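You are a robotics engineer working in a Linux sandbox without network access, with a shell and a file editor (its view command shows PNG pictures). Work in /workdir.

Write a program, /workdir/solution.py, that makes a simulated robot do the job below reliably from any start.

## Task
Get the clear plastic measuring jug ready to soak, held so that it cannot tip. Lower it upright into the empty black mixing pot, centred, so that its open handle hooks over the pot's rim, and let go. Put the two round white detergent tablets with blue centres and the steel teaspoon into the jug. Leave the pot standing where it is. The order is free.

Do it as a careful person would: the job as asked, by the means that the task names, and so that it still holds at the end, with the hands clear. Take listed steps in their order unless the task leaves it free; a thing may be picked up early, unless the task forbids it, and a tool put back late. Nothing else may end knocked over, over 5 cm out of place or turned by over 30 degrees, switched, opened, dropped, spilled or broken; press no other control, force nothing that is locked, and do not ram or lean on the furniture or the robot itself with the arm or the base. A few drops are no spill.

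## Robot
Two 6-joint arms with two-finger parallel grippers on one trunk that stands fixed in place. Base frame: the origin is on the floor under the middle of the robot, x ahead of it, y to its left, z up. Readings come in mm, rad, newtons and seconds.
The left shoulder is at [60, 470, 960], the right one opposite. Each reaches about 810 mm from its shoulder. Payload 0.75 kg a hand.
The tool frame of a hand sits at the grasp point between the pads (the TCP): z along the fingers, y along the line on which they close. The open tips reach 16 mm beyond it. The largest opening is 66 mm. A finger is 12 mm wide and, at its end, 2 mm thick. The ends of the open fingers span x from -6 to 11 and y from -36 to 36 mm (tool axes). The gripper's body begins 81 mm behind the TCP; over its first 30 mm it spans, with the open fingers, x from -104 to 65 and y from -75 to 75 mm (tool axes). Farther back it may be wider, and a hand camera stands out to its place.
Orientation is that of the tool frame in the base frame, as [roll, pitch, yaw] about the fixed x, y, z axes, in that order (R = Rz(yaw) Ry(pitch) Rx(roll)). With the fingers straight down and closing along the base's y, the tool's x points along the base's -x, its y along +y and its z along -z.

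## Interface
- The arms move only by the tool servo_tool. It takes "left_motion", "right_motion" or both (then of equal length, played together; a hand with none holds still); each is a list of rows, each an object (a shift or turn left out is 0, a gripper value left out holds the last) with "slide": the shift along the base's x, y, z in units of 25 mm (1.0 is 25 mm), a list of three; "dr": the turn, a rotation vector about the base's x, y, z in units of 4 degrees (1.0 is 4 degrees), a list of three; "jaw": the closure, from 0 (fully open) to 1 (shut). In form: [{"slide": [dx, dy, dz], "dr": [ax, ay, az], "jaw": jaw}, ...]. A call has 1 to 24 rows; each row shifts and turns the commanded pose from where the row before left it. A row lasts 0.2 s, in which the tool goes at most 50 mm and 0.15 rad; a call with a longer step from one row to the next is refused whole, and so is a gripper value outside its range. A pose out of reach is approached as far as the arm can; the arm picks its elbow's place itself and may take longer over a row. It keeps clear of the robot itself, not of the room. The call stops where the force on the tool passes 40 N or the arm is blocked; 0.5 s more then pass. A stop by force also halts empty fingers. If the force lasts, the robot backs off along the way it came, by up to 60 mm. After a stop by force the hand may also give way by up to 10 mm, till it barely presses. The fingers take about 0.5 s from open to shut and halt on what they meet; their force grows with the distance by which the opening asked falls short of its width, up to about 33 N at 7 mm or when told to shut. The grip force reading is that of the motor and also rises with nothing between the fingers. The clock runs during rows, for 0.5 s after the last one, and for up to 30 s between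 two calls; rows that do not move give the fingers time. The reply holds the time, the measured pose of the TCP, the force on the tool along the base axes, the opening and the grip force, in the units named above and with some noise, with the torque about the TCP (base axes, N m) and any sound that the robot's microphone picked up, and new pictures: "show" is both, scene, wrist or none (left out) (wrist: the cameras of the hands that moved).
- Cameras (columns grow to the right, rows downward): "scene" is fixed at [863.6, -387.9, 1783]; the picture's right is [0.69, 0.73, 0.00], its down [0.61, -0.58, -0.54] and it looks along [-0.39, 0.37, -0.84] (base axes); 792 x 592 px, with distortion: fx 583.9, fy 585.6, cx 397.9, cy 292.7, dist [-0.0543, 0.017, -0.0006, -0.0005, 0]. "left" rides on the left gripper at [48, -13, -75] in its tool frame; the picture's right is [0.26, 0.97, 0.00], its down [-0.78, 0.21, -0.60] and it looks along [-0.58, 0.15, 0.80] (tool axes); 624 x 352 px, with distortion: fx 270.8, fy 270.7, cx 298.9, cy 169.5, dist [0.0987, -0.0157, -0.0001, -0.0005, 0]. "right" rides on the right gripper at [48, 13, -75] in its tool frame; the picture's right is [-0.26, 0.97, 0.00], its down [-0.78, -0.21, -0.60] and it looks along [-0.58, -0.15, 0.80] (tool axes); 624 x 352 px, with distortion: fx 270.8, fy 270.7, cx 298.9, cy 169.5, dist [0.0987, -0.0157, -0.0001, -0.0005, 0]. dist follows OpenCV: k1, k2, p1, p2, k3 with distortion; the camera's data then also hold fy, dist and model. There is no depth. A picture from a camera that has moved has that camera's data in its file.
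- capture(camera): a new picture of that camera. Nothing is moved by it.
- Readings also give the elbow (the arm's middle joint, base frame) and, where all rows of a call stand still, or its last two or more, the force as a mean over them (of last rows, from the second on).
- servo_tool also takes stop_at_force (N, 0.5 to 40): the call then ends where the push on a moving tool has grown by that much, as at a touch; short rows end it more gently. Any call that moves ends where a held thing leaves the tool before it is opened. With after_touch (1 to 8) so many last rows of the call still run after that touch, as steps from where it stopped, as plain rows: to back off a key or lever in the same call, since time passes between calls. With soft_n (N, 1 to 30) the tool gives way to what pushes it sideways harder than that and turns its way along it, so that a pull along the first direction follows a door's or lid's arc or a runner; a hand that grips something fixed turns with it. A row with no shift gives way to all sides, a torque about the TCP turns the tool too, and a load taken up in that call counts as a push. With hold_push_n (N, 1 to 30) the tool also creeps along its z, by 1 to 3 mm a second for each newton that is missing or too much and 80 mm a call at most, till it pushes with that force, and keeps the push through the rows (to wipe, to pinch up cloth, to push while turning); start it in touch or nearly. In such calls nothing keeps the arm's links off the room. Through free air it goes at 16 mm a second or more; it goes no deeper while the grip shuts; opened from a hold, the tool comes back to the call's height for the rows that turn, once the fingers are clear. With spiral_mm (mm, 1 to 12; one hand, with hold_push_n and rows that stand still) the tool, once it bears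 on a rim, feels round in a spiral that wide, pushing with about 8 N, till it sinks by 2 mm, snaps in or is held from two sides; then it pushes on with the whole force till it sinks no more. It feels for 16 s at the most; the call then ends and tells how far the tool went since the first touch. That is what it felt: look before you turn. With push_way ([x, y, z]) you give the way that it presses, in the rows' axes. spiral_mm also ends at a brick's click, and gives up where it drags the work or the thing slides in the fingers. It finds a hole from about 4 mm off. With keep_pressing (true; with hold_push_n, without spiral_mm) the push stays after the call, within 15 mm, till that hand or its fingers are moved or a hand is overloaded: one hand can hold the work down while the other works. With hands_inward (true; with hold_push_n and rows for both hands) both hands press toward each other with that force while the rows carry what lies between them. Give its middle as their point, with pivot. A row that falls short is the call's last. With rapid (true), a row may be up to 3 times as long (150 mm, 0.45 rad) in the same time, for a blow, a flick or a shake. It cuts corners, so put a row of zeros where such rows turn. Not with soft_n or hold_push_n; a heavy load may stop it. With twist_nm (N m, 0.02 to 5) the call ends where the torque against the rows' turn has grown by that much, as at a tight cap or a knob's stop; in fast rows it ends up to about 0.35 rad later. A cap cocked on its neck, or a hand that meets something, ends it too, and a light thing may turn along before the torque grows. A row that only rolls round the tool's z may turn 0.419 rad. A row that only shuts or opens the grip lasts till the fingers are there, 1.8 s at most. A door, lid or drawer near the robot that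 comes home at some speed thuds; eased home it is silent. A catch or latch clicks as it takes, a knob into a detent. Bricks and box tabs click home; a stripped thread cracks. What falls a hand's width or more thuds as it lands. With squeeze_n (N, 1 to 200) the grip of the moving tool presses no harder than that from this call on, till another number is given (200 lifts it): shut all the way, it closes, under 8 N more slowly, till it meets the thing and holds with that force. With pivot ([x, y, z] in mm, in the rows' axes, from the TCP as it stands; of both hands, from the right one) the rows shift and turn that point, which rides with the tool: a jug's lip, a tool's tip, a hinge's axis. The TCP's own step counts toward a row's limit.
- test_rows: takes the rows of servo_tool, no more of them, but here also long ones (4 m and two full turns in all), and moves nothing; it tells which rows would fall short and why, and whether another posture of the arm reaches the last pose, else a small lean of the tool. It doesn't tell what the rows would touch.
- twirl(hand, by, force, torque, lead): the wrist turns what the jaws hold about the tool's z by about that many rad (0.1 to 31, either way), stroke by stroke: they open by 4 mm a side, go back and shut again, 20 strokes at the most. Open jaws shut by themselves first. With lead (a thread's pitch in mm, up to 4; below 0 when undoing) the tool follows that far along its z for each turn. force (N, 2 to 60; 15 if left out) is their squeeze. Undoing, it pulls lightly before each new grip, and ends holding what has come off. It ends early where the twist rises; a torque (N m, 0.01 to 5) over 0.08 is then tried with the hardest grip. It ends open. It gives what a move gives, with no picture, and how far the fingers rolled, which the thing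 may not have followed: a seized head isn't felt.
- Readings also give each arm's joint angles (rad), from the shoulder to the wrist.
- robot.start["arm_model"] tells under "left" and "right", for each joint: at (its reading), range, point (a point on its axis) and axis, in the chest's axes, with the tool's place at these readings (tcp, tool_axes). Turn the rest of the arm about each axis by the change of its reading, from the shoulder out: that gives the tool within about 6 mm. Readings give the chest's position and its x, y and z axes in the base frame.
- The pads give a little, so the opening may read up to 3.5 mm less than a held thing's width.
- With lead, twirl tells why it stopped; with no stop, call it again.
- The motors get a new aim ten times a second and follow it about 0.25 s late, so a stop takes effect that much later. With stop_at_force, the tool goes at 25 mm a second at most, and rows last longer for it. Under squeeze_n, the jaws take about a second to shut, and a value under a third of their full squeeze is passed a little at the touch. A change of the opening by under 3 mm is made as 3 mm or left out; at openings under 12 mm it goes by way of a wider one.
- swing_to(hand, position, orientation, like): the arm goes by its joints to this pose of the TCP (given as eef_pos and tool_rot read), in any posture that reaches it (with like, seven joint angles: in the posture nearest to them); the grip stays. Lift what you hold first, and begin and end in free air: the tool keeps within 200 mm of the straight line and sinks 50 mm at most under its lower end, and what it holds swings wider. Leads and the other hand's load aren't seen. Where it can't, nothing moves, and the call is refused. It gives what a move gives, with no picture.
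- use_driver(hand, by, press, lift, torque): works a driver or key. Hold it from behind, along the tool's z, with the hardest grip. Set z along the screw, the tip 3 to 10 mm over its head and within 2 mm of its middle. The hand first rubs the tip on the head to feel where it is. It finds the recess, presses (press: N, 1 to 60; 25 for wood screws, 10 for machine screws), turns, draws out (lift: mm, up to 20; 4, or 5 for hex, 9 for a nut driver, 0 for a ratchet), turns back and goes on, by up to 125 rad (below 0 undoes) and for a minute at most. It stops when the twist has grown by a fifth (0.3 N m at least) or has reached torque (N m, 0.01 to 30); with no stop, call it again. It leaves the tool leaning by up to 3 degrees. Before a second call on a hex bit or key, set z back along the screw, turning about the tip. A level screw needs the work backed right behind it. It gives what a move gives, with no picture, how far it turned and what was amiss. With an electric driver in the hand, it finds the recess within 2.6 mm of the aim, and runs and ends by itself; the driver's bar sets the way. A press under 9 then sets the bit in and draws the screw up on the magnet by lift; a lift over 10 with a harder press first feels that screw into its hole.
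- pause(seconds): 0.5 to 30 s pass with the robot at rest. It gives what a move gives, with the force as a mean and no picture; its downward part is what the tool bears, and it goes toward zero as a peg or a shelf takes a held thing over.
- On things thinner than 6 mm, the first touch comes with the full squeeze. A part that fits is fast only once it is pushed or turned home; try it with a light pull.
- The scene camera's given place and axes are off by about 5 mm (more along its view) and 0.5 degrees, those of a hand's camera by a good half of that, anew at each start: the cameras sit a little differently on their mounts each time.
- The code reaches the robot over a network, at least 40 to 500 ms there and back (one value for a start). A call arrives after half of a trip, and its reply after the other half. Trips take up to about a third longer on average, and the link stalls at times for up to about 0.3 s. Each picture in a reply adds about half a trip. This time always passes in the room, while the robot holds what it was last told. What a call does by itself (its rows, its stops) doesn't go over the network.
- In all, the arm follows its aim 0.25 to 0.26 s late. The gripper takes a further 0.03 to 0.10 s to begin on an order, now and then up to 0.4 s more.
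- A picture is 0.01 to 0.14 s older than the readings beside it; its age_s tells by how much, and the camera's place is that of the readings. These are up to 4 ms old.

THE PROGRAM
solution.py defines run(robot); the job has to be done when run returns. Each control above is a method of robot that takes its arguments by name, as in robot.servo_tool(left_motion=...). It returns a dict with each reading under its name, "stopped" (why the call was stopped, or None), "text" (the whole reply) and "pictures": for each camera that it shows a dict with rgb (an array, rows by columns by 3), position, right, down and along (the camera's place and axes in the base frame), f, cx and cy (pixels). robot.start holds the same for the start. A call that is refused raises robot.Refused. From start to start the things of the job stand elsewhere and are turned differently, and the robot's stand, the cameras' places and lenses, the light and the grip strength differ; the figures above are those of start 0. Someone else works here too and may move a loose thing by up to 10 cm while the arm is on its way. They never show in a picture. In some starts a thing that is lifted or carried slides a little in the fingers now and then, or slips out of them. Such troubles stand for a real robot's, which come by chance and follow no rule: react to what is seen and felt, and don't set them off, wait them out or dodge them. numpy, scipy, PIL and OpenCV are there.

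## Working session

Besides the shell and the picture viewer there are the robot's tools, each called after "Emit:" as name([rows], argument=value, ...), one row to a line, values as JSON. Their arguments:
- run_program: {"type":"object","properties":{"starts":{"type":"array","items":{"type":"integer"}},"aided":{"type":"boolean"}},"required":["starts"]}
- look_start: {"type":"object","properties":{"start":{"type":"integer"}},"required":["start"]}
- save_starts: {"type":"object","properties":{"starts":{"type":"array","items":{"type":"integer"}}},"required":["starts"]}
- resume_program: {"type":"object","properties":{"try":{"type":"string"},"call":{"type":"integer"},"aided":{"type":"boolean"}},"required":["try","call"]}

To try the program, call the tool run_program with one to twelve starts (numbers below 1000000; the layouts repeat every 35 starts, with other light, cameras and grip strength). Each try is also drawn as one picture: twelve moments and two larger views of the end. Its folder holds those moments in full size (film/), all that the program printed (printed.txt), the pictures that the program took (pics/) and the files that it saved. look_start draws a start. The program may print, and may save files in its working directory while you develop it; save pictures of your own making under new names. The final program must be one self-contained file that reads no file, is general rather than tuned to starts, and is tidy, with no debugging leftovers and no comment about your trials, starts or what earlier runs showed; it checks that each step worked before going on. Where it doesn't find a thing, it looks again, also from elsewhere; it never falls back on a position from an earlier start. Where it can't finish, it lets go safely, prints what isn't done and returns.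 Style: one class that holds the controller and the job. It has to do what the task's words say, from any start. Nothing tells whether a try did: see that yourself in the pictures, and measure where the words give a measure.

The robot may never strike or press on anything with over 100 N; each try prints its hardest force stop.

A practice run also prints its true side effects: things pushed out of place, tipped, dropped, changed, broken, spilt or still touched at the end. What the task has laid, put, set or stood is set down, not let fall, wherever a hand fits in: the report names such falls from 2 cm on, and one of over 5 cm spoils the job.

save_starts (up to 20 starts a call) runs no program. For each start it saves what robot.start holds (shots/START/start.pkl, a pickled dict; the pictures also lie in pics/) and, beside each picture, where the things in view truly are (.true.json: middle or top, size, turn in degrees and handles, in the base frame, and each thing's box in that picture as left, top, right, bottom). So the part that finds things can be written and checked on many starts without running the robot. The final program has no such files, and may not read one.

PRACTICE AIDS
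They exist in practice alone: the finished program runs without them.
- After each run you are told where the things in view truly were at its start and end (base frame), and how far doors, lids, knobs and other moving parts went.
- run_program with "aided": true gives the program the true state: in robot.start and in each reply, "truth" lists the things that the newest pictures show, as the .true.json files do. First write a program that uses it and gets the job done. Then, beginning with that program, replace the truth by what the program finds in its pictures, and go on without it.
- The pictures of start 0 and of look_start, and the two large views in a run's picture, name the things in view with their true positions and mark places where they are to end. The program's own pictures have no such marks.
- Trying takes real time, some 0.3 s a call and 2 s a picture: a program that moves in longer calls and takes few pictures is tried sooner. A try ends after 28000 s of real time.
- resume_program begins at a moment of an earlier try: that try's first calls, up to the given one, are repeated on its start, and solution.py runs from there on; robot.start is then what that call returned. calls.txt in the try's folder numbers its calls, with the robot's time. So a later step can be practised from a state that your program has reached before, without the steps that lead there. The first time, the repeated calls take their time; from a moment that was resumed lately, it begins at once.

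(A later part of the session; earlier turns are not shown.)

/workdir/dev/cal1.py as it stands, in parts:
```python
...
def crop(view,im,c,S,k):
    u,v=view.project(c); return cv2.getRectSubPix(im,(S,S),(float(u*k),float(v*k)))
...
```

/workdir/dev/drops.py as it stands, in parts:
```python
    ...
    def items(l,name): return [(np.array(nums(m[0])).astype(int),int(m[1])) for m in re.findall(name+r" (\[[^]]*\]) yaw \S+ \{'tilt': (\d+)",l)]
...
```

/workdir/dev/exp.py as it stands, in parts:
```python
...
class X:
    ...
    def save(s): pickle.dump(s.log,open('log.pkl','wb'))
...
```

Emit:
run_program(starts=[349,350,351,352,353,354,355,356,357,358,359,360])

```text
start 349: the program ran to its end; ended at 270 s after 162 calls; force stops 0; side effects: none; picture: runs/053_start349/film.png
truly, at the start (base frame, mm): measuring jug middle [510.0, 210.0, 932.0], turned -101.0 degrees; mixing pot middle [322.0, 41.0, 927.0], turned 126.0 degrees; detergent tablet middle [643.0, -92.0, 868.0], turned 45.0 degrees; detergent tablet middle [484.0, -163.0, 868.0], turned 90.0 degrees; teaspoon middle [645.0, -277.0, 867.0], turned 100.0 degrees
truly, at the end (base frame, mm): measuring jug middle [322.0, 24.0, 952.0], turned -103.0 degrees; mixing pot middle [323.0, 41.0, 927.0], turned 127.0 degrees; detergent tablet middle [301.0, 45.0, 891.0], turned 33.0 degrees; detergent tablet middle [326.0, 14.0, 891.0], turned -88.0 degrees; teaspoon middle [316.0, 52.0, 947.0], turned -109.0 degrees
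truly, parts that move: front right carcass screw slides from -1 (shut) to 23 (open) mm: 0 at the start, 0 to 0 on the way, 0 at the end; back right carcass screw slides from -1 (shut) to 23 (open) mm: 0 at the start, 0 to 0 on the way, 0 at the end; vice jaw slides from -2 (shut) to 55 (open) mm: -2 at the start, -2 to -2 on the way, -2 at the end; vice handle turns from 0 (shut) to 4900 (open) degrees: 0 at the start, 0 to 0 on the way, 0 at the end; sealant gun rod slides from -1 (shut) to 70 (open) mm: -0 at the start, -0 to -0 on the way, -0 at the end
Trouble: a pose is out of reach
Done: the jug stands in the pot, with both tablets and the teaspoon in it.

start 350: the program ran to its end; ended at 385 s after 228 calls; force stops 0; side effects: none; picture: runs/053_start350/film.png
truly, at the start (base frame, mm): measuring jug middle [549.0, 142.0, 932.0], turned -129.0 degrees; mixing pot middle [358.0, 16.0, 927.0], turned 127.0 degrees; detergent tablet middle [643.0, -92.0, 868.0], turned 45.0 degrees; detergent tablet middle [519.0, -119.0, 868.0], turned -168.0 degrees; teaspoon middle [635.0, -246.0, 867.0], turned 149.0 degrees
truly, at the end (base frame, mm): measuring jug middle [344.0, 4.0, 959.0], turned -150.0 degrees; mixing pot middle [360.0, 15.0, 927.0], turned 127.0 degrees; detergent tablet middle [336.0, 4.0, 898.0], turned 80.0 degrees; teaspoon middle [355.0, 16.0, 941.0], turned 169.0 degrees
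truly, parts that move: front right carcass screw slides from -1 (shut) to 23 (open) mm: 0 at the start, 0 to 0 on the way, 0 at the end; back right carcass screw slides from -1 (shut) to 23 (open) mm: 0 at the start, 0 to 0 on the way, 0 at the end; vice jaw slides from -2 (shut) to 55 (open) mm: -2 at the start, -2 to -2 on the way, -2 at the end; vice handle turns from 0 (shut) to 4900 (open) degrees: 0 at the start, 0 to 0 on the way, 0 at the end; sealant gun rod slides from -1 (shut) to 70 (open) mm: -0 at the start, -0 to -0 on the way, -0 at the end
Trouble: stopped in row 6 (right hand): the held thing left the tool; the commanded pose is now the measured one
Trouble: stopped in row 6 (right hand): the held thing left the tool; the commanded pose is now the measured one
Trouble: stopped in row 6 (right hand): the held thing left the tool; the commanded pose is now the measured one
Trouble: the tablet is not where it was
Done: the jug stands in the pot, with both tablets and the teaspoon in it.

start 351: the program ran to its end; ended at 268 s after 159 calls; force stops 0; side effects: none; picture: runs/053_start351/film.png
truly, at the start (base frame, mm): measuring jug middle [525.0, 88.0, 932.0], turned 136.0 degrees; mixing pot middle [351.0, -61.0, 927.0], turned 6.0 degrees; detergent tablet middle [643.0, -233.0, 868.0], turned 45.0 degrees; detergent tablet middle [575.0, -206.0, 868.0], turned -127.0 degrees; teaspoon middle [721.0, -269.0, 867.0], turned 63.0 degrees
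truly, at the end (base frame, mm): measuring jug middle [343.0, -47.0, 962.0], turned 120.0 degrees; mixing pot middle [352.0, -63.0, 927.0], turned 6.0 degrees; detergent tablet middle [352.0, -31.0, 913.0], turned 36.0 degrees; detergent tablet middle [365.0, -63.0, 902.0], turned 90.0 degrees; teaspoon middle [350.0, -53.0, 947.0], turned -136.0 degrees
truly, parts that move: front right carcass screw slides from -1 (shut) to 23 (open) mm: 0 at the start, 0 to 0 on the way, 0 at the end; back right carcass screw slides from -1 (shut) to 23 (open) mm: 0 at the start, 0 to 0 on the way, 0 at the end; vice jaw slides from -2 (shut) to 55 (open) mm: -2 at the start, -2 to -2 on the way, -2 at the end; sealant gun rod slides from -1 (shut) to 70 (open) mm: -0 at the start, -0 to -0 on the way, -0 at the end; vice handle turns from 0 (shut) to 4900 (open) degrees: 0 at the start, 0 to 0 on the way, 0 at the end
Trouble: the tablet is not where it was
Done: the jug stands in the pot, with both tablets and the teaspoon in it.

start 352: the program ran to its end; ended at 236 s after 135 calls; force stops 0; side effects: none; picture: runs/053_start352/film.png
truly, at the start (base frame, mm): measuring jug middle [496.0, 189.0, 932.0], turned 20.0 degrees; mixing pot middle [341.0, 35.0, 927.0], turned -67.0 degrees; detergent tablet middle [608.0, -57.0, 868.0], turned 45.0 degrees; detergent tablet middle [433.0, -118.0, 868.0], turned 59.0 degrees; teaspoon middle [515.0, -11.0, 867.0], turned -117.0 degrees; vice handle middle [497.0, -507.0, 777.0], turned to 0.0 degrees (shut 0.0, open 4900.0); vice jaw middle [582.0, -422.0, 813.0], slid to -2.0 (shut -2.0, open 55.0)
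truly, at the end (base frame, mm): measuring jug middle [355.0, 49.0, 962.0], turned 48.0 degrees; mixing pot middle [343.0, 36.0, 927.0], turned -66.0 degrees; detergent tablet middle [316.0, 46.0, 914.0], turned 100.0 degrees; detergent tablet middle [351.0, 45.0, 902.0], turned -136.0 degrees; teaspoon middle [347.0, 40.0, 945.0], turned 54.0 degrees; vice handle middle [497.0, -507.0, 777.0], turned to 0.0 degrees (shut 0.0, open 4900.0)
truly, parts that move: vice handle turns from 0 (shut) to 4900 (open) degrees: 0 at the start, 0 to 0 on the way, 0 at the end; vice jaw slides from -2 (shut) to 55 (open) mm: -2 at the start, -2 to -2 on the way, -2 at the end; front right carcass screw slides from -1 (shut) to 23 (open) mm: 0 at the start, 0 to 0 on the way, 0 at the end; back right carcass screw slides from -1 (shut) to 23 (open) mm: 0 at the start, 0 to 0 on the way, 0 at the end; sealant gun rod slides from -1 (shut) to 70 (open) mm: -0 at the start, -0 to -0 on the way, -0 at the end
Done: the jug stands in the pot, with both tablets and the teaspoon in it.

start 353: the program ran to its end; ended at 266 s after 165 calls; force stops 0; side effects: none; picture: runs/053_start353/film.png
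truly, at the start (base frame, mm): measuring jug middle [573.0, 109.0, 932.0], turned 126.0 degrees; mixing pot middle [371.0, 6.0, 927.0], turned -73.0 degrees; detergent tablet middle [643.0, -92.0, 868.0], turned 45.0 degrees; detergent tablet middle [537.0, -183.0, 868.0], turned -122.0 degrees; teaspoon middle [721.0, -241.0, 867.0], turned -29.0 degrees
truly, at the end (base frame, mm): measuring jug middle [364.0, 20.0, 963.0], turned 119.0 degrees; mixing pot middle [372.0, 4.0, 927.0], turned -73.0 degrees; detergent tablet middle [354.0, -3.0, 903.0], turned 51.0 degrees; detergent tablet middle [373.0, 36.0, 914.0], turned -34.0 degrees; teaspoon middle [354.0, 33.0, 976.0], turned -88.0 degrees
truly, parts that move: front right carcass screw slides from -1 (shut) to 23 (open) mm: 0 at the start, 0 to 0 on the way, 0 at the end; back right carcass screw slides from -1 (shut) to 23 (open) mm: 0 at the start, 0 to 0 on the way, 0 at the end; front left carcass screw slides from -1 (shut) to 23 (open) mm: 0 at the start, 0 to 0 on the way, 0 at the end; vice jaw slides from -2 (shut) to 55 (open) mm: -2 at the start, -2 to -2 on the way, -2 at the end; vice handle turns from 0 (shut) to 4900 (open) degrees: 0 at the start, 0 to 0 on the way, 0 at the end; sealant gun rod slides from -1 (shut) to 70 (open) mm: -0 at the start, -0 to -0 on the way, -0 at the end
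Trouble: the tablet is not where it was
Done: the jug stands in the pot, with both tablets and the teaspoon in it.

start 354: the program ran to its end; ended at 257 s after 150 calls; force stops 0; side effects: none; picture: runs/053_start354/film.png
truly, at the start (base frame, mm): measuring jug middle [584.0, 136.0, 932.0], turned 130.0 degrees; mixing pot middle [404.0, 38.0, 927.0], turned 75.0 degrees; detergent tablet middle [643.0, -92.0, 868.0], turned 45.0 degrees; detergent tablet middle [569.0, -74.0, 868.0], turned -48.0 degrees; teaspoon middle [570.0, -195.0, 867.0], turned 125.0 degrees
truly, at the end (base frame, mm): measuring jug middle [393.0, 50.0, 960.0], turned 133.0 degrees; mixing pot middle [406.0, 38.0, 927.0], turned 75.0 degrees; detergent tablet middle [376.0, 41.0, 900.0], turned -38.0 degrees; detergent tablet middle [422.0, 50.0, 900.0], turned 2.0 degrees; teaspoon middle [426.0, 48.0, 954.0], turned -4.0 degrees
truly, parts that move: front right carcass screw slides from -1 (shut) to 23 (open) mm: 0 at the start, 0 to 0 on the way, 0 at the end; back right carcass screw slides from -1 (shut) to 23 (open) mm: 0 at the start, 0 to 0 on the way, 0 at the end; vice jaw slides from -2 (shut) to 55 (open) mm: -2 at the start, -2 to -2 on the way, -2 at the end; sealant gun rod slides from -1 (shut) to 70 (open) mm: -0 at the start, -0 to -0 on the way, -0 at the end; vice handle turns from 0 (shut) to 4900 (open) degrees: 0 at the start, 0 to 0 on the way, 0 at the end
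Trouble: the jug is not where it was
Done: the jug stands in the pot, with both tablets and the teaspoon in it.

start 355: the program ran to its end; ended at 238 s after 149 calls; force stops 0; side effects: none; picture: runs/053_start355/film.png
truly, at the start (base frame, mm): measuring jug middle [524.0, 85.0, 932.0], turned 51.0 degrees; mixing pot middle [416.0, -116.0, 927.0], turned 48.0 degrees; detergent tablet middle [643.0, -163.0, 868.0], turned 45.0 degrees; detergent tablet middle [514.0, -238.0, 868.0], turned 103.0 degrees; teaspoon middle [731.0, -242.0, 867.0], turned -91.0 degrees
truly, at the end (base frame, mm): measuring jug middle [431.0, -100.0, 962.0], turned 38.0 degrees; mixing pot middle [417.0, -112.0, 927.0], turned 49.0 degrees; detergent tablet middle [445.0, -106.0, 909.0], turned -129.0 degrees; detergent tablet middle [415.0, -119.0, 902.0], turned 104.0 degrees; teaspoon middle [422.0, -103.0, 943.0], turned 5.0 degrees
truly, parts that move: front right carcass screw slides from -1 (shut) to 23 (open) mm: 0 at the start, 0 to 0 on the way, 0 at the end; back right carcass screw slides from -1 (shut) to 23 (open) mm: 0 at the start, 0 to 0 on the way, 0 at the end; vice jaw slides from -2 (shut) to 55 (open) mm: -2 at the start, -2 to -2 on the way, -2 at the end; vice handle turns from 0 (shut) to 4900 (open) degrees: 0 at the start, 0 to 0 on the way, 0 at the end; sealant gun rod slides from -1 (shut) to 70 (open) mm: -0 at the start, -0 to -0 on the way, -0 at the end; sealant gun trigger slides from 0 (shut) to 20 (open) mm: -0 at the start, -0 to -0 on the way, -0 at the end
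Done: the jug stands in the pot, with both tablets and the teaspoon in it.

start 356: the program ran to its end; ended at 310 s after 176 calls; force stops 0; side effects: none; picture: runs/053_start356/film.png
truly, at the start (base frame, mm): measuring jug middle [526.0, 196.0, 932.0], turned 85.0 degrees; mixing pot middle [369.0, 61.0, 927.0], turned -125.0 degrees; detergent tablet middle [643.0, -92.0, 868.0], turned 45.0 degrees; detergent tablet middle [546.0, -137.0, 868.0], turned -58.0 degrees; teaspoon middle [674.0, -267.0, 867.0], turned -43.0 degrees
truly, at the end (base frame, mm): measuring jug middle [382.0, 77.0, 952.0], turned 58.0 degrees; mixing pot middle [373.0, 62.0, 927.0], turned -123.0 degrees; detergent tablet middle [387.0, 69.0, 891.0], turned -7.0 degrees; teaspoon middle [369.0, 74.0, 934.0], turned -127.0 degrees
truly, parts that move: front right carcass screw slides from -1 (shut) to 23 (open) mm: 0 at the start, 0 to 0 on the way, 0 at the end; back right carcass screw slides from -1 (shut) to 23 (open) mm: 0 at the start, 0 to 0 on the way, 0 at the end; vice jaw slides from -2 (shut) to 55 (open) mm: -2 at the start, -2 to -2 on the way, -2 at the end; vice handle turns from 0 (shut) to 4900 (open) degrees: 0 at the start, 0 to 0 on the way, 0 at the end; sealant gun rod slides from -1 (shut) to 70 (open) mm: -0 at the start, -0 to -0 on the way, -0 at the end
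Trouble: stopped in row 5 (right hand): the held thing left the tool; the commanded pose is now the measured one
Done: the jug stands in the pot, with both tablets and the teaspoon in it.

start 357: the program ran to its end; ended at 343 s after 205 calls; force stops 0; side effects: none; picture: runs/053_start357/film.png
truly, at the start (base frame, mm): measuring jug middle [501.0, 196.0, 932.0], turned 71.0 degrees; mixing pot middle [417.0, -42.0, 927.0], turned -127.0 degrees; detergent tablet middle [643.0, -92.0, 868.0], turned 45.0 degrees; detergent tablet middle [531.0, -153.0, 868.0], turned 127.0 degrees; teaspoon middle [713.0, -238.0, 867.0], turned -148.0 degrees
truly, at the end (base frame, mm): measuring jug middle [428.0, -28.0, 952.0], turned 54.0 degrees; mixing pot middle [418.0, -43.0, 927.0], turned -126.0 degrees; detergent tablet middle [426.0, -16.0, 907.0], turned 60.0 degrees; detergent tablet middle [420.0, -31.0, 892.0], turned 156.0 degrees; teaspoon middle [422.0, -41.0, 936.0], turned 12.0 degrees
truly, parts that move: front right carcass screw slides from -1 (shut) to 23 (open) mm: 0 at the start, 0 to 0 on the way, 0 at the end; vice jaw slides from -2 (shut) to 55 (open) mm: -2 at the start, -2 to -2 on the way, -2 at the end; vice handle turns from 0 (shut) to 4900 (open) degrees: 0 at the start, 0 to 0 on the way, 0 at the end; back right carcass screw slides from -1 (shut) to 23 (open) mm: 0 at the start, 0 to 0 on the way, 0 at the end; sealant gun rod slides from -1 (shut) to 70 (open) mm: -0 at the start, -0 to -0 on the way, -0 at the end
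Trouble: the tablet is not in the fingers
Trouble: stopped in row 6 (right hand): the held thing left the tool; the commanded pose is now the measured one
Trouble: the spoon is not where it was
Done: the jug stands in the pot, with both tablets and the teaspoon in it.

start 358: the program ran to its end; ended at 280 s after 162 calls; force stops 0; side effects: none; picture: runs/053_start358/film.png
truly, at the start (base frame, mm): measuring jug middle [508.0, 189.0, 932.0], turned 94.0 degrees; mixing pot middle [408.0, -42.0, 927.0], turned -127.0 degrees; detergent tablet middle [643.0, -92.0, 868.0], turned 45.0 degrees; detergent tablet middle [547.0, -233.0, 868.0], turned 0.0 degrees; teaspoon middle [719.0, -204.0, 867.0], turned 117.0 degrees
truly, at the end (base frame, mm): measuring jug middle [422.0, -26.0, 952.0], turned 50.0 degrees; mixing pot middle [410.0, -39.0, 927.0], turned -128.0 degrees; teaspoon middle [415.0, -34.0, 934.0], turned 86.0 degrees
truly, parts that move: front right carcass screw slides from -1 (shut) to 23 (open) mm: 0 at the start, 0 to 0 on the way, 0 at the end; vice jaw slides from -2 (shut) to 55 (open) mm: -2 at the start, -2 to -2 on the way, -2 at the end; vice handle turns from 0 (shut) to 4900 (open) degrees: 0 at the start, 0 to 0 on the way, 0 at the end; back right carcass screw slides from -1 (shut) to 23 (open) mm: 0 at the start, 0 to 0 on the way, 0 at the end; sealant gun rod slides from -1 (shut) to 70 (open) mm: -0 at the start, -0 to -0 on the way, -0 at the end; sealant gun trigger slides from 0 (shut) to 20 (open) mm: -0 at the start, -0 to -0 on the way, -0 at the end
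Trouble: the spoon is not where it was
Done: the jug stands in the pot, with both tablets and the teaspoon in it.

start 359: the program ran to its end; ended at 318 s after 162 calls; force stops 0; side effects: none; picture: runs/053_start359/film.png
truly, at the start (base frame, mm): measuring jug middle [570.0, 145.0, 932.0], turned 179.0 degrees; mixing pot middle [393.0, -16.0, 927.0], turned -21.0 degrees; detergent tablet middle [643.0, -92.0, 868.0], turned 45.0 degrees; detergent tablet middle [540.0, -75.0, 868.0], turned -156.0 degrees; teaspoon middle [578.0, -216.0, 867.0], turned -125.0 degrees
truly, at the end (base frame, mm): measuring jug middle [375.0, -14.0, 962.0], turned 169.0 degrees; mixing pot middle [393.0, -16.0, 927.0], turned -20.0 degrees; detergent tablet middle [363.0, 1.0, 912.0], turned 73.0 degrees; detergent tablet middle [415.0, -14.0, 902.0], turned -10.0 degrees; teaspoon middle [391.0, -14.0, 946.0], turned 30.0 degrees
truly, parts that move: front right carcass screw slides from -1 (shut) to 23 (open) mm: 0 at the start, 0 to 0 on the way, 0 at the end; back right carcass screw slides from -1 (shut) to 23 (open) mm: 0 at the start, 0 to 0 on the way, 0 at the end; vice jaw slides from -2 (shut) to 55 (open) mm: -2 at the start, -2 to -2 on the way, -2 at the end; sealant gun rod slides from -1 (shut) to 70 (open) mm: -0 at the start, -0 to -0 on the way, -0 at the end
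Trouble: the spoon is not where it was
Trouble: the spoon is not where it was
Done: the jug stands in the pot, with both tablets and the teaspoon in it.

start 360: the program ran to its end; ended at 248 s after 151 calls; force stops 0; side effects: none; picture: runs/053_start360/film.png
truly, at the start (base frame, mm): measuring jug middle [535.0, 218.0, 932.0], turned 90.0 degrees; mixing pot middle [478.0, -17.0, 927.0], turned 52.0 degrees; detergent tablet middle [643.0, -92.0, 868.0], turned 45.0 degrees; detergent tablet middle [551.0, -238.0, 868.0], turned 114.0 degrees; teaspoon middle [697.0, -220.0, 867.0], turned 162.0 degrees
truly, at the end (base frame, mm): measuring jug middle [493.0, -4.0, 962.0], turned 42.0 degrees; mixing pot middle [480.0, -16.0, 927.0], turned 52.0 degrees; detergent tablet middle [468.0, 8.0, 902.0], turned 30.0 degrees; teaspoon middle [485.0, -13.0, 944.0], turned 46.0 degrees
truly, parts that move: front right carcass screw slides from -1 (shut) to 23 (open) mm: 0 at the start, 0 to 0 on the way, 0 at the end; back right carcass screw slides from -1 (shut) to 23 (open) mm: 0 at the start, 0 to 0 on the way, 0 at the end; vice jaw slides from -2 (shut) to 55 (open) mm: -2 at the start, -2 to -2 on the way, -2 at the end; vice handle turns from 0 (shut) to 4900 (open) degrees: 0 at the start, 0 to 0 on the way, 0 at the end; sealant gun rod slides from -1 (shut) to 70 (open) mm: -0 at the start, -0 to -0 on the way, -0 at the end
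Done: the jug stands in the pot, with both tablets and the teaspoon in it.
```

```bash
cd /workdir; ls runs | tail -15; for s in 350 356 358 360; do echo == $s; ls runs/053_start$s; ls runs/053_start$s/pics | tail -12; tail -5 runs/053_start$s/printed.txt; done
```

```text
052_start346
052_start347
052_start348
053_start349
053_start350
053_start351
053_start352
053_start353
053_start354
053_start355
053_start356
053_start357
053_start358
053_start359
053_start360
== 350
calls.txt
film
film.png
pics
printed.txt
solution.py
231_right.json
231_right.png
246_right.json
246_right.png
249_right.json
249_right.png
250_scene.json
250_scene.png
259_right.json
259_right.png
261_scene.json
261_scene.png
Trouble: stopped in row 6 (right hand): the held thing left the tool; the commanded pose is now the measured one
Trouble: stopped in row 6 (right hand): the held thing left the tool; the commanded pose is now the measured one
Trouble: stopped in row 6 (right hand): the held thing left the tool; the commanded pose is now the measured one
Trouble: the tablet is not where it was
Done: the jug stands in the pot, with both tablets and the teaspoon in it.
== 356
calls.txt
film
film.png
pics
printed.txt
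solution.py
173_right.json
173_right.png
192_right.json
192_right.png
194_right.json
194_right.png
195_scene.json
195_scene.png
203_right.json
203_right.png
206_scene.json
206_scene.png
Trouble: stopped in row 5 (right hand): the held thing left the tool; the commanded pose is now the measured one
Done: the jug stands in the pot, with both tablets and the teaspoon in it.
== 358
calls.txt
film
film.png
pics
printed.txt
solution.py
171_right.json
171_right.png
172_scene.json
172_scene.png
181_right.json
181_right.png
184_scene.json
184_scene.png
187_left.json
187_left.png
191_scene.json
191_scene.png
Trouble: the spoon is not where it was
Done: the jug stands in the pot, with both tablets and the teaspoon in it.
== 360
calls.txt
film
film.png
pics
printed.txt
solution.py
136_right.json
136_right.png
140_right.json
140_right.png
163_right.json
163_right.png
166_right.json
166_right.png
176_right.json
176_right.png
179_scene.json
179_scene.png
Done: the jug stands in the pot, with both tablets and the teaspoon in it.
```

```bash
cd /workdir; for s in 350 356 358 360; do echo == $s; ls runs/053_start$s/pics | grep png | tr '\n' ' '; echo; tail -30 runs/053_start$s/calls.txt | cut -c1-140; done
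```

```text
== 350
000_left.png 000_right.png 000_scene.png 001_scene.png 006_left.png 008_left.png 011_left.png 024_scene.png 025_right.png 028_scene.png 029_right.png 033_scene.png 034_right.png 038_scene.png 039_right.png 041_scene.png 042_right.png 048_scene.png 049_right.png 060_scene.png 061_right.png 065_scene.png 066_right.png 072_scene.png 076_right.png 080_right.png 083_right.png 085_right.png 091_right.png 098_scene.png 102_right.png 105_right.png 108_right.png 110_right.png 116_right.png 118_right.png 129_right.png 132_right.png 134_right.png 137_right.png 151_scene.png 155_right.png 158_right.png 160_right.png 163_right.png 172_scene.png 175_right.png 179_right.png 181_right.png 183_right.png 186_scene.png 189_right.png 193_right.png 195_right.png 197_right.png 209_right.png 211_right.png 220_right.png 223_right.png 225_right.png 228_right.png 231_right.png 246_right.png 249_right.png 250_scene.png 259_right.png 261_scene.png 
199 346.2 s capture
200 347.9 s servo_tool
201 349.5 s servo_tool
202 350.2 s servo_tool
203 351.0 s servo_tool
204 351.8 s servo_tool
205 352.5 s servo_tool
206 353.3 s servo_tool
207 354.0 s servo_tool
208 354.8 s servo_tool
209 355.5 s servo_tool
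210 356.3 s servo_tool
211 357.1 s servo_tool
212 358.2 s servo_tool
213 360.0 s servo_tool
214 360.0 s capture
215 366.1 s servo_tool
216 366.1 s capture
217 367.1 s capture
218 369.3 s servo_tool
219 372.5 s servo_tool
220 373.2 s servo_tool
221 374.4 s servo_tool
222 375.6 s servo_tool
223 377.3 s servo_tool
224 378.5 s servo_tool
225 379.9 s servo_tool
226 379.9 s capture
227 384.6 s servo_tool
228 384.6 s capture
== 356
000_left.png 000_right.png 000_scene.png 001_scene.png 005_left.png 007_left.png 010_left.png 023_scene.png 024_right.png 029_scene.png 030_right.png 032_scene.png 033_right.png 040_scene.png 041_right.png 047_scene.png 048_right.png 053_scene.png 054_right.png 069_scene.png 070_right.png 074_scene.png 075_right.png 079_scene.png 083_right.png 087_right.png 090_right.png 092_right.png 098_right.png 101_right.png 102_scene.png 113_right.png 116_right.png 119_right.png 121_right.png 127_right.png 133_scene.png 136_right.png 140_right.png 142_right.png 146_right.png 151_right.png 154_right.png 155_scene.png 164_right.png 167_right.png 169_right.png 173_right.png 192_right.png 194_right.png 195_scene.png 203_right.png 206_scene.png 
147 267.2 s servo_tool
148 268.2 s servo_tool
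149 269.1 s servo_tool
150 270.1 s servo_tool
151 271.0 s servo_tool
152 272.0 s servo_tool
153 273.0 s servo_tool
154 274.2 s servo_tool
155 275.5 s servo_tool
156 276.5 s servo_tool
157 277.5 s servo_tool
158 278.4 s servo_tool
159 279.4 s servo_tool
160 280.3 s servo_tool
161 281.7 s servo_tool
162 283.6 s servo_tool
163 283.8 s capture
164 290.1 s servo_tool
165 290.4 s capture
166 291.5 s capture
167 294.0 s servo_tool
168 297.7 s servo_tool
169 298.7 s servo_tool
170 299.8 s servo_tool
171 301.5 s servo_tool
172 302.9 s servo_tool
173 304.4 s servo_tool
174 304.7 s capture
175 310.0 s servo_tool
176 310.2 s capture
== 358
000_left.png 000_right.png 000_scene.png 002_scene.png 007_left.png 009_left.png 012_left.png 025_scene.png 026_right.png 031_scene.png 032_right.png 034_scene.png 035_right.png 040_scene.png 041_right.png 045_scene.png 046_right.png 048_scene.png 049_right.png 052_scene.png 053_right.png 066_scene.png 067_right.png 071_scene.png 072_right.png 078_scene.png 082_right.png 086_right.png 088_right.png 091_right.png 097_right.png 099_right.png 111_right.png 115_right.png 118_right.png 120_right.png 126_right.png 128_right.png 137_right.png 140_right.png 142_right.png 145_right.png 168_right.png 171_right.png 172_scene.png 181_right.png 184_scene.png 187_left.png 191_scene.png 
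133 225.9 s servo_tool
134 226.8 s servo_tool
135 227.7 s servo_tool
136 228.5 s servo_tool
137 229.4 s servo_tool
138 230.2 s servo_tool
139 231.1 s servo_tool
140 232.4 s servo_tool
141 234.2 s servo_tool
142 234.4 s capture
143 239.6 s servo_tool
144 239.8 s capture
145 240.9 s capture
146 243.1 s servo_tool
147 246.6 s servo_tool
148 247.4 s servo_tool
149 249.6 s servo_tool
150 251.2 s servo_tool
151 252.5 s servo_tool
152 257.6 s servo_tool
153 257.8 s capture
154 263.8 s servo_tool
155 265.6 s servo_tool
156 265.8 s capture
157 268.9 s servo_tool
158 273.0 s servo_tool
159 273.1 s capture
160 276.2 s servo_tool
161 280.1 s servo_tool
162 280.2 s capture
== 360
000_left.png 000_right.png 000_scene.png 001_scene.png 006_left.png 008_left.png 011_left.png 024_scene.png 025_right.png 027_scene.png 028_right.png 030_scene.png 031_right.png 036_scene.png 037_right.png 044_scene.png 045_right.png 050_scene.png 051_right.png 059_scene.png 060_right.png 064_scene.png 065_right.png 071_scene.png 075_right.png 079_right.png 082_right.png 084_right.png 090_right.png 093_right.png 105_right.png 108_right.png 111_right.png 114_right.png 120_right.png 122_right.png 131_right.png 134_right.png 136_right.png 140_right.png 163_right.png 166_right.png 176_right.png 179_scene.png 
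122 205.8 s servo_tool
123 206.6 s servo_tool
124 207.5 s servo_tool
125 208.3 s servo_tool
126 209.4 s servo_tool
127 210.3 s servo_tool
128 211.9 s servo_tool
129 212.8 s servo_tool
130 213.8 s servo_tool
131 214.6 s servo_tool
132 215.5 s servo_tool
133 216.3 s servo_tool
134 217.2 s servo_tool
135 218.4 s servo_tool
136 220.3 s servo_tool
137 220.5 s capture
138 226.8 s servo_tool
139 227.7 s servo_tool
140 227.8 s capture
141 230.2 s servo_tool
142 233.9 s servo_tool
143 234.7 s servo_tool
144 235.6 s servo_tool
145 236.8 s servo_tool
146 238.5 s servo_tool
147 240.2 s servo_tool
148 241.8 s servo_tool
149 242.0 s capture
150 247.8 s servo_tool
151 248.0 s capture
```

```bash
cd /workdir; cat > /tmp/mont.py <<'E'
import sys,glob
from PIL import Image, ImageDraw
rows=[]
W=Image.new('RGB',(624*3,352*4))
for i,s in enumerate([350,356,358,360]):
    fs=sorted([f for f in glob.glob(f'runs/053_start{s}/pics/*.png') if 'scene' not in f])[-3:]
    for j,f in enumerate(fs):
        im=Image.open(f).convert('RGB'); ImageDraw.Draw(im).text((5,5),f[-28:],fill=(255,0,0))
        W.paste(im,(624*j,352*i))
W.save('/tmp/check053.png')
E
python3 /tmp/mont.py
```

```text
(no output)
```

View /tmp/check053.png

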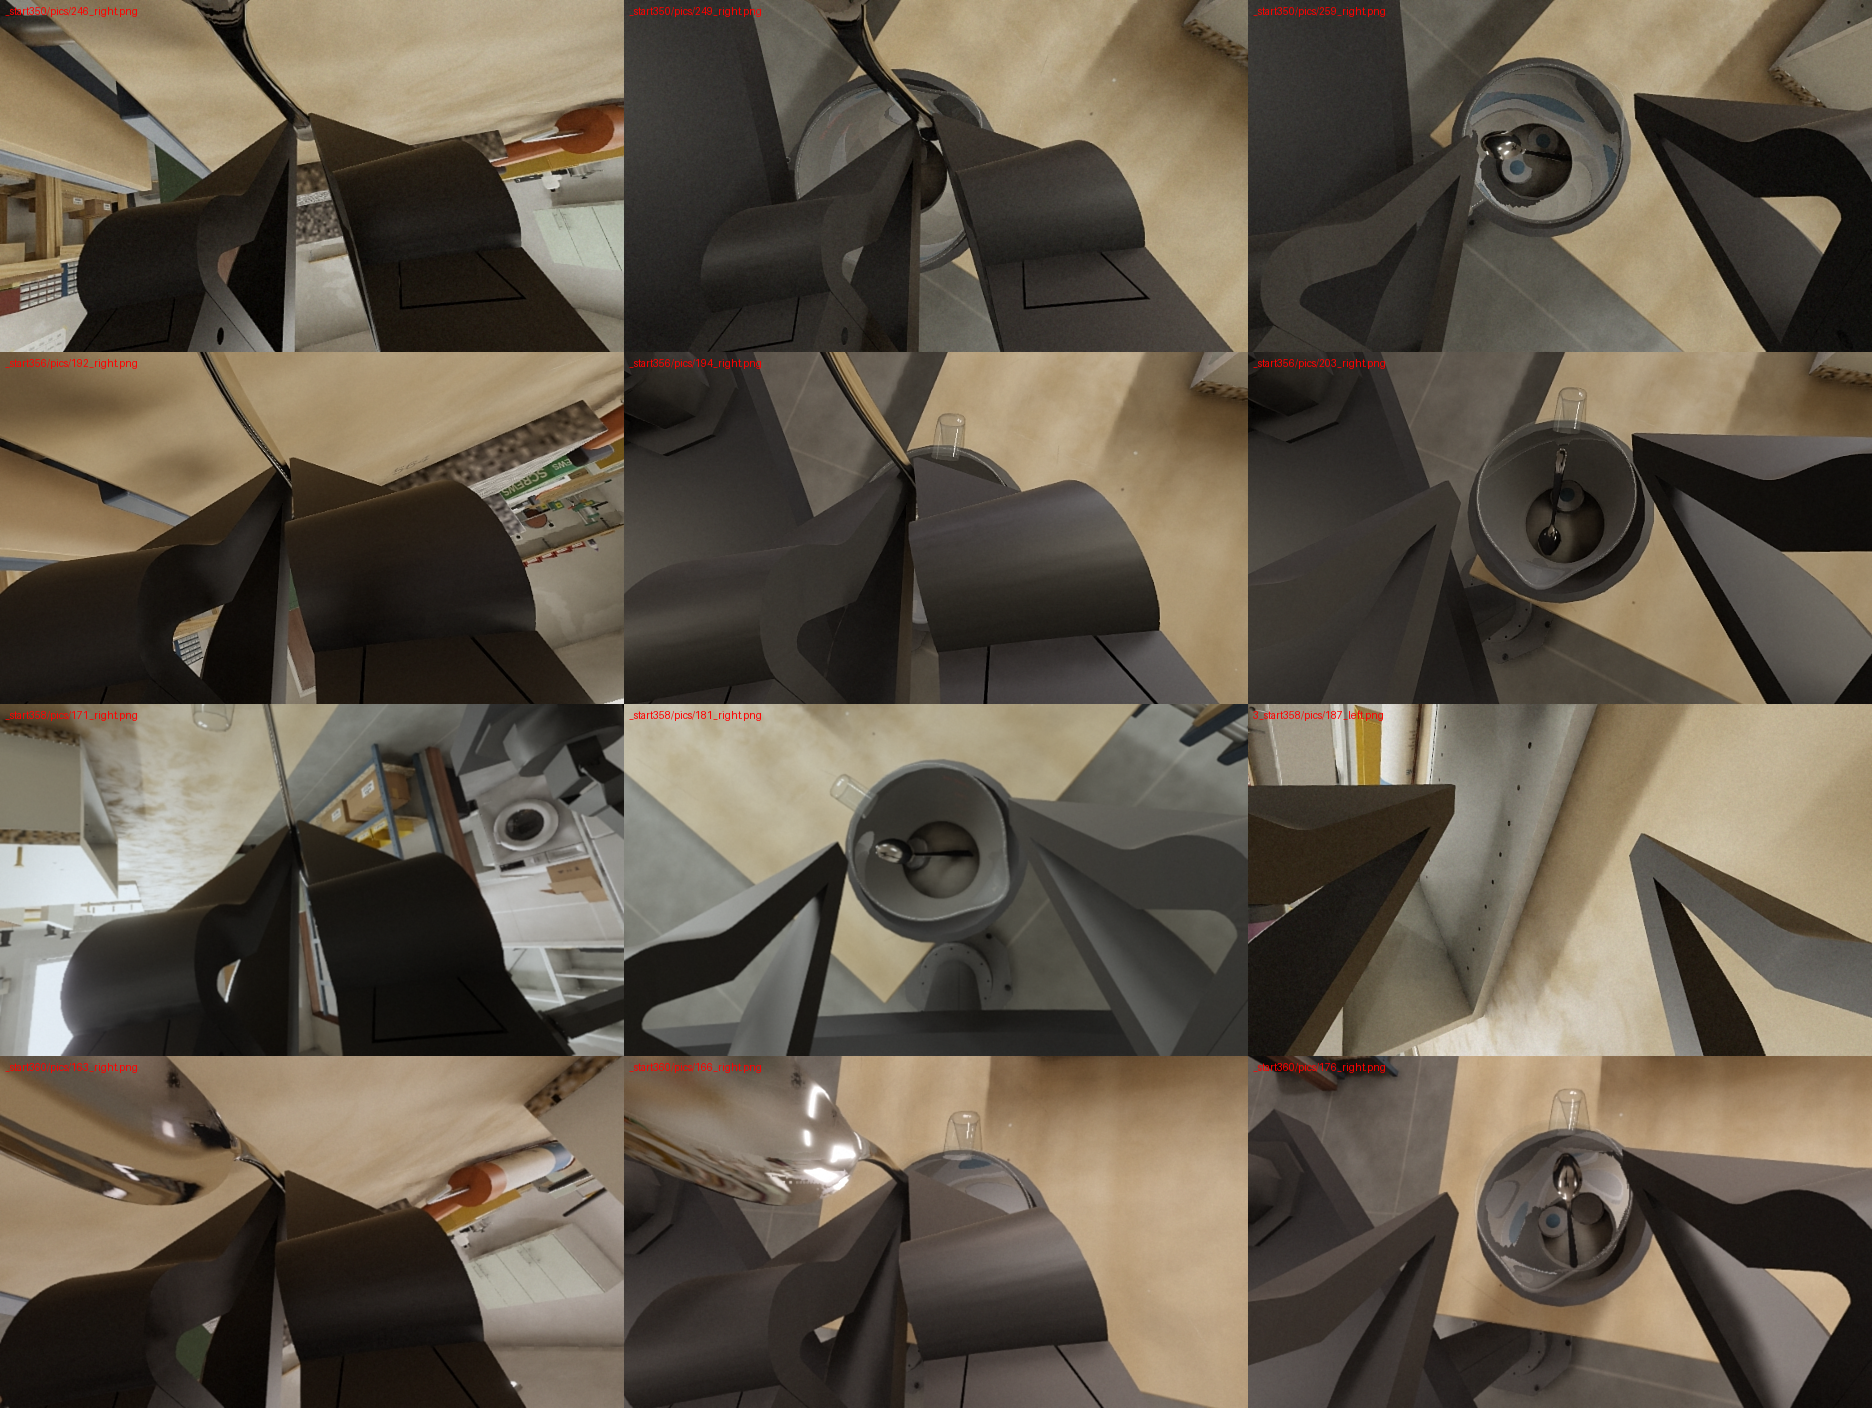

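```bash
cd /workdir; cat > /tmp/mont.py <<'E'
from PIL import Image, ImageDraw, ImageEnhance
sets={356:['098','101','127','151','154','203'],358:['097','099','126','128','181']}
W=Image.new('RGB',(600*3,440*4))
k=0
for s,l in sets.items():
    for n in l:
        im=Image.open(f'runs/053_start{s}/pics/{n}_right.png').convert('RGB').crop((170,40,470,260)).resize((600,440),Image.LANCZOS)
        im=ImageEnhance.Brightness(im).enhance(1.6)
        ImageDraw.Draw(im).text((5,5),f'{s} {n}',fill=(255,0,0))
        W.paste(im,(600*(k%3),440*(k//3))); k+=1
W.save('/tmp/check053b.png')
E
python3 /tmp/mont.py; cat runs/053_start356/printed.txt; cat runs/053_start358/printed.txt
```

```text
Trouble: stopped in row 5 (right hand): the held thing left the tool; the commanded pose is now the measured one
Done: the jug stands in the pot, with both tablets and the teaspoon in it.
Trouble: the spoon is not where it was
Done: the jug stands in the pot, with both tablets and the teaspoon in it.
```

View /tmp/check053b.png

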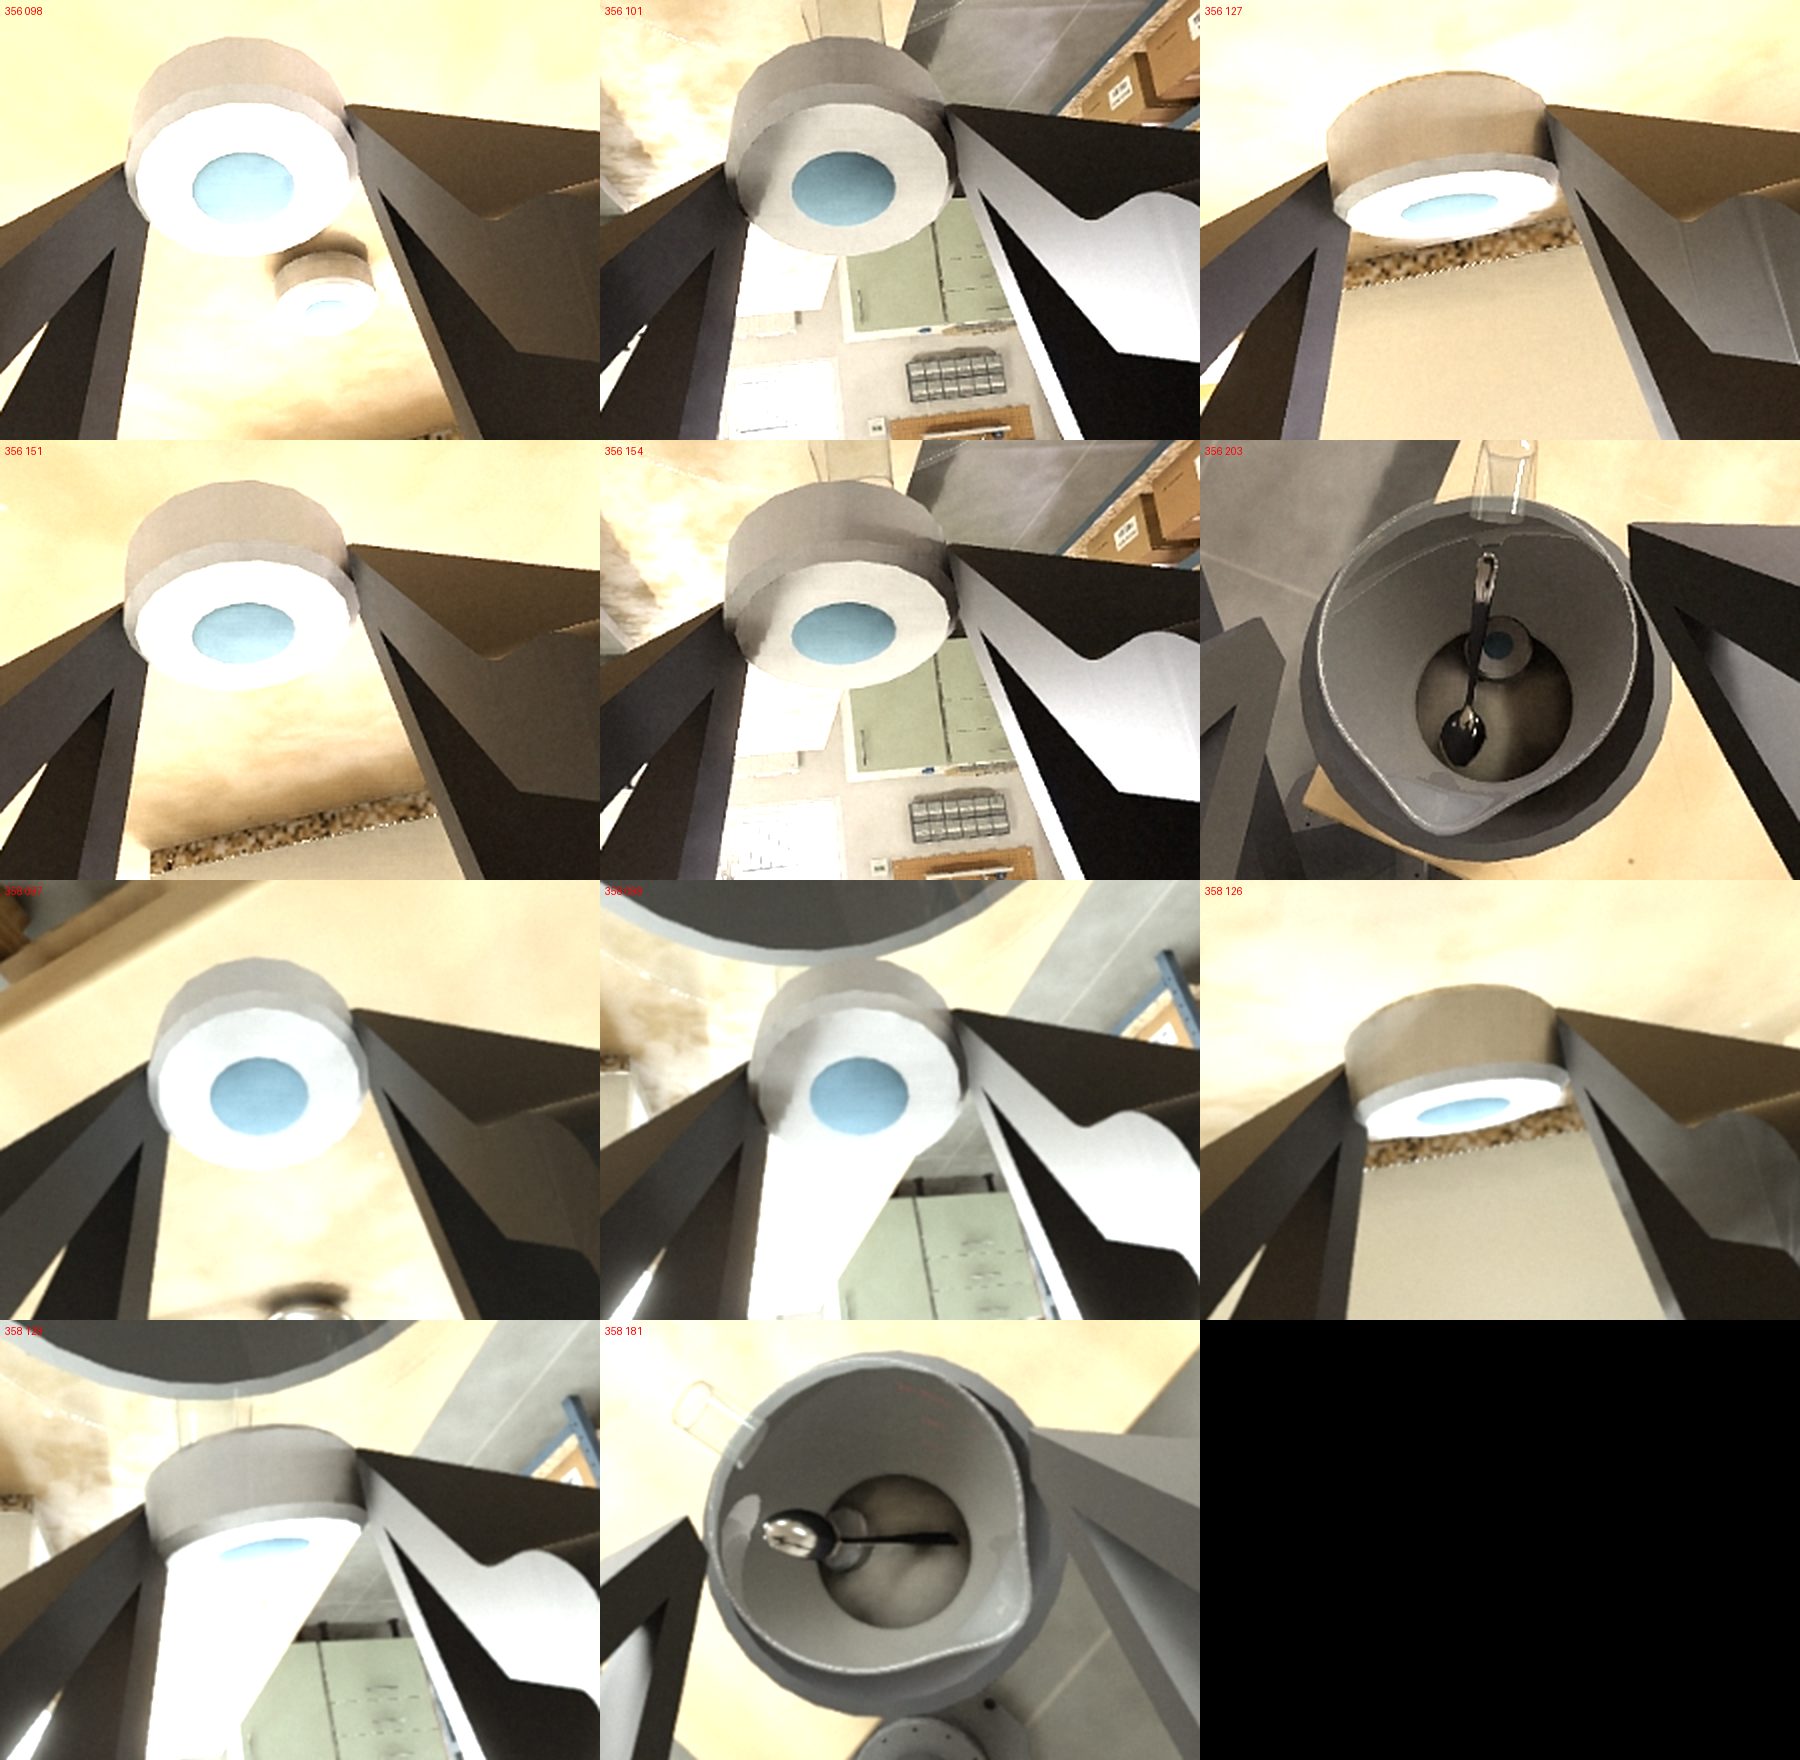

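```bash
cd /workdir; ls runs/053_start356/film runs/053_start358/film; cat > /tmp/mont.py <<'E'
from PIL import Image, ImageDraw, ImageEnhance
W=Image.new('RGB',(1600,800))
a=Image.open('runs/053_start356/pics/203_right.png').convert('RGB').crop((267,110,367,210)).resize((800,800),Image.BICUBIC)
b=Image.open('runs/053_start358/pics/181_right.png').convert('RGB').crop((255,100,355,200)).resize((800,800),Image.BICUBIC)
W.paste(ImageEnhance.Brightness(a).enhance(2.8),(0,0)); W.paste(ImageEnhance.Brightness(b).enhance(2.4),(800,0))
W.save('/tmp/check053c.png')
E
python3 /tmp/mont.py; cat runs/053_start356/pics/203_right.json; echo; cat runs/053_start358/pics/181_right.json
```

```text
runs/053_start356/film:
00_0s.png
01_21s.png
02_44s.png
03_63s.png
04_78s.png
05_92s.png
06_116s.png
07_142s.png
08_180s.png
09_232s.png
10_276s.png
11_310s.png

runs/053_start358/film:
00_0s.png
01_25s.png
02_47s.png
03_57s.png
04_72s.png
05_88s.png
06_103s.png
07_133s.png
08_169s.png
09_212s.png
10_258s.png
11_280s.png
{"position": [373.0, 4.6, 1228.9], "right": [0.8924, -0.4104, -0.1875], "down": [-0.4419, -0.8791, -0.1784], "along": [-0.0916, 0.242, -0.9659], "f": 270.8, "cx": 298.9, "cy": 169.5, "fy": 270.7, "dist": [0.0987, -0.0157, -0.0001, -0.0005, 0], "model": "radial", "age_s": 0.027}
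{"position": [377.5, -61.2, 1222.9], "right": [-0.1015, -0.982, -0.1598], "down": [-0.9938, 0.1077, -0.0308], "along": [0.0474, 0.1557, -0.9866], "f": 270.8, "cx": 298.9, "cy": 169.5, "fy": 270.7, "dist": [0.0987, -0.0157, -0.0001, -0.0005, 0], "model": "radial", "age_s": 0.047}
```

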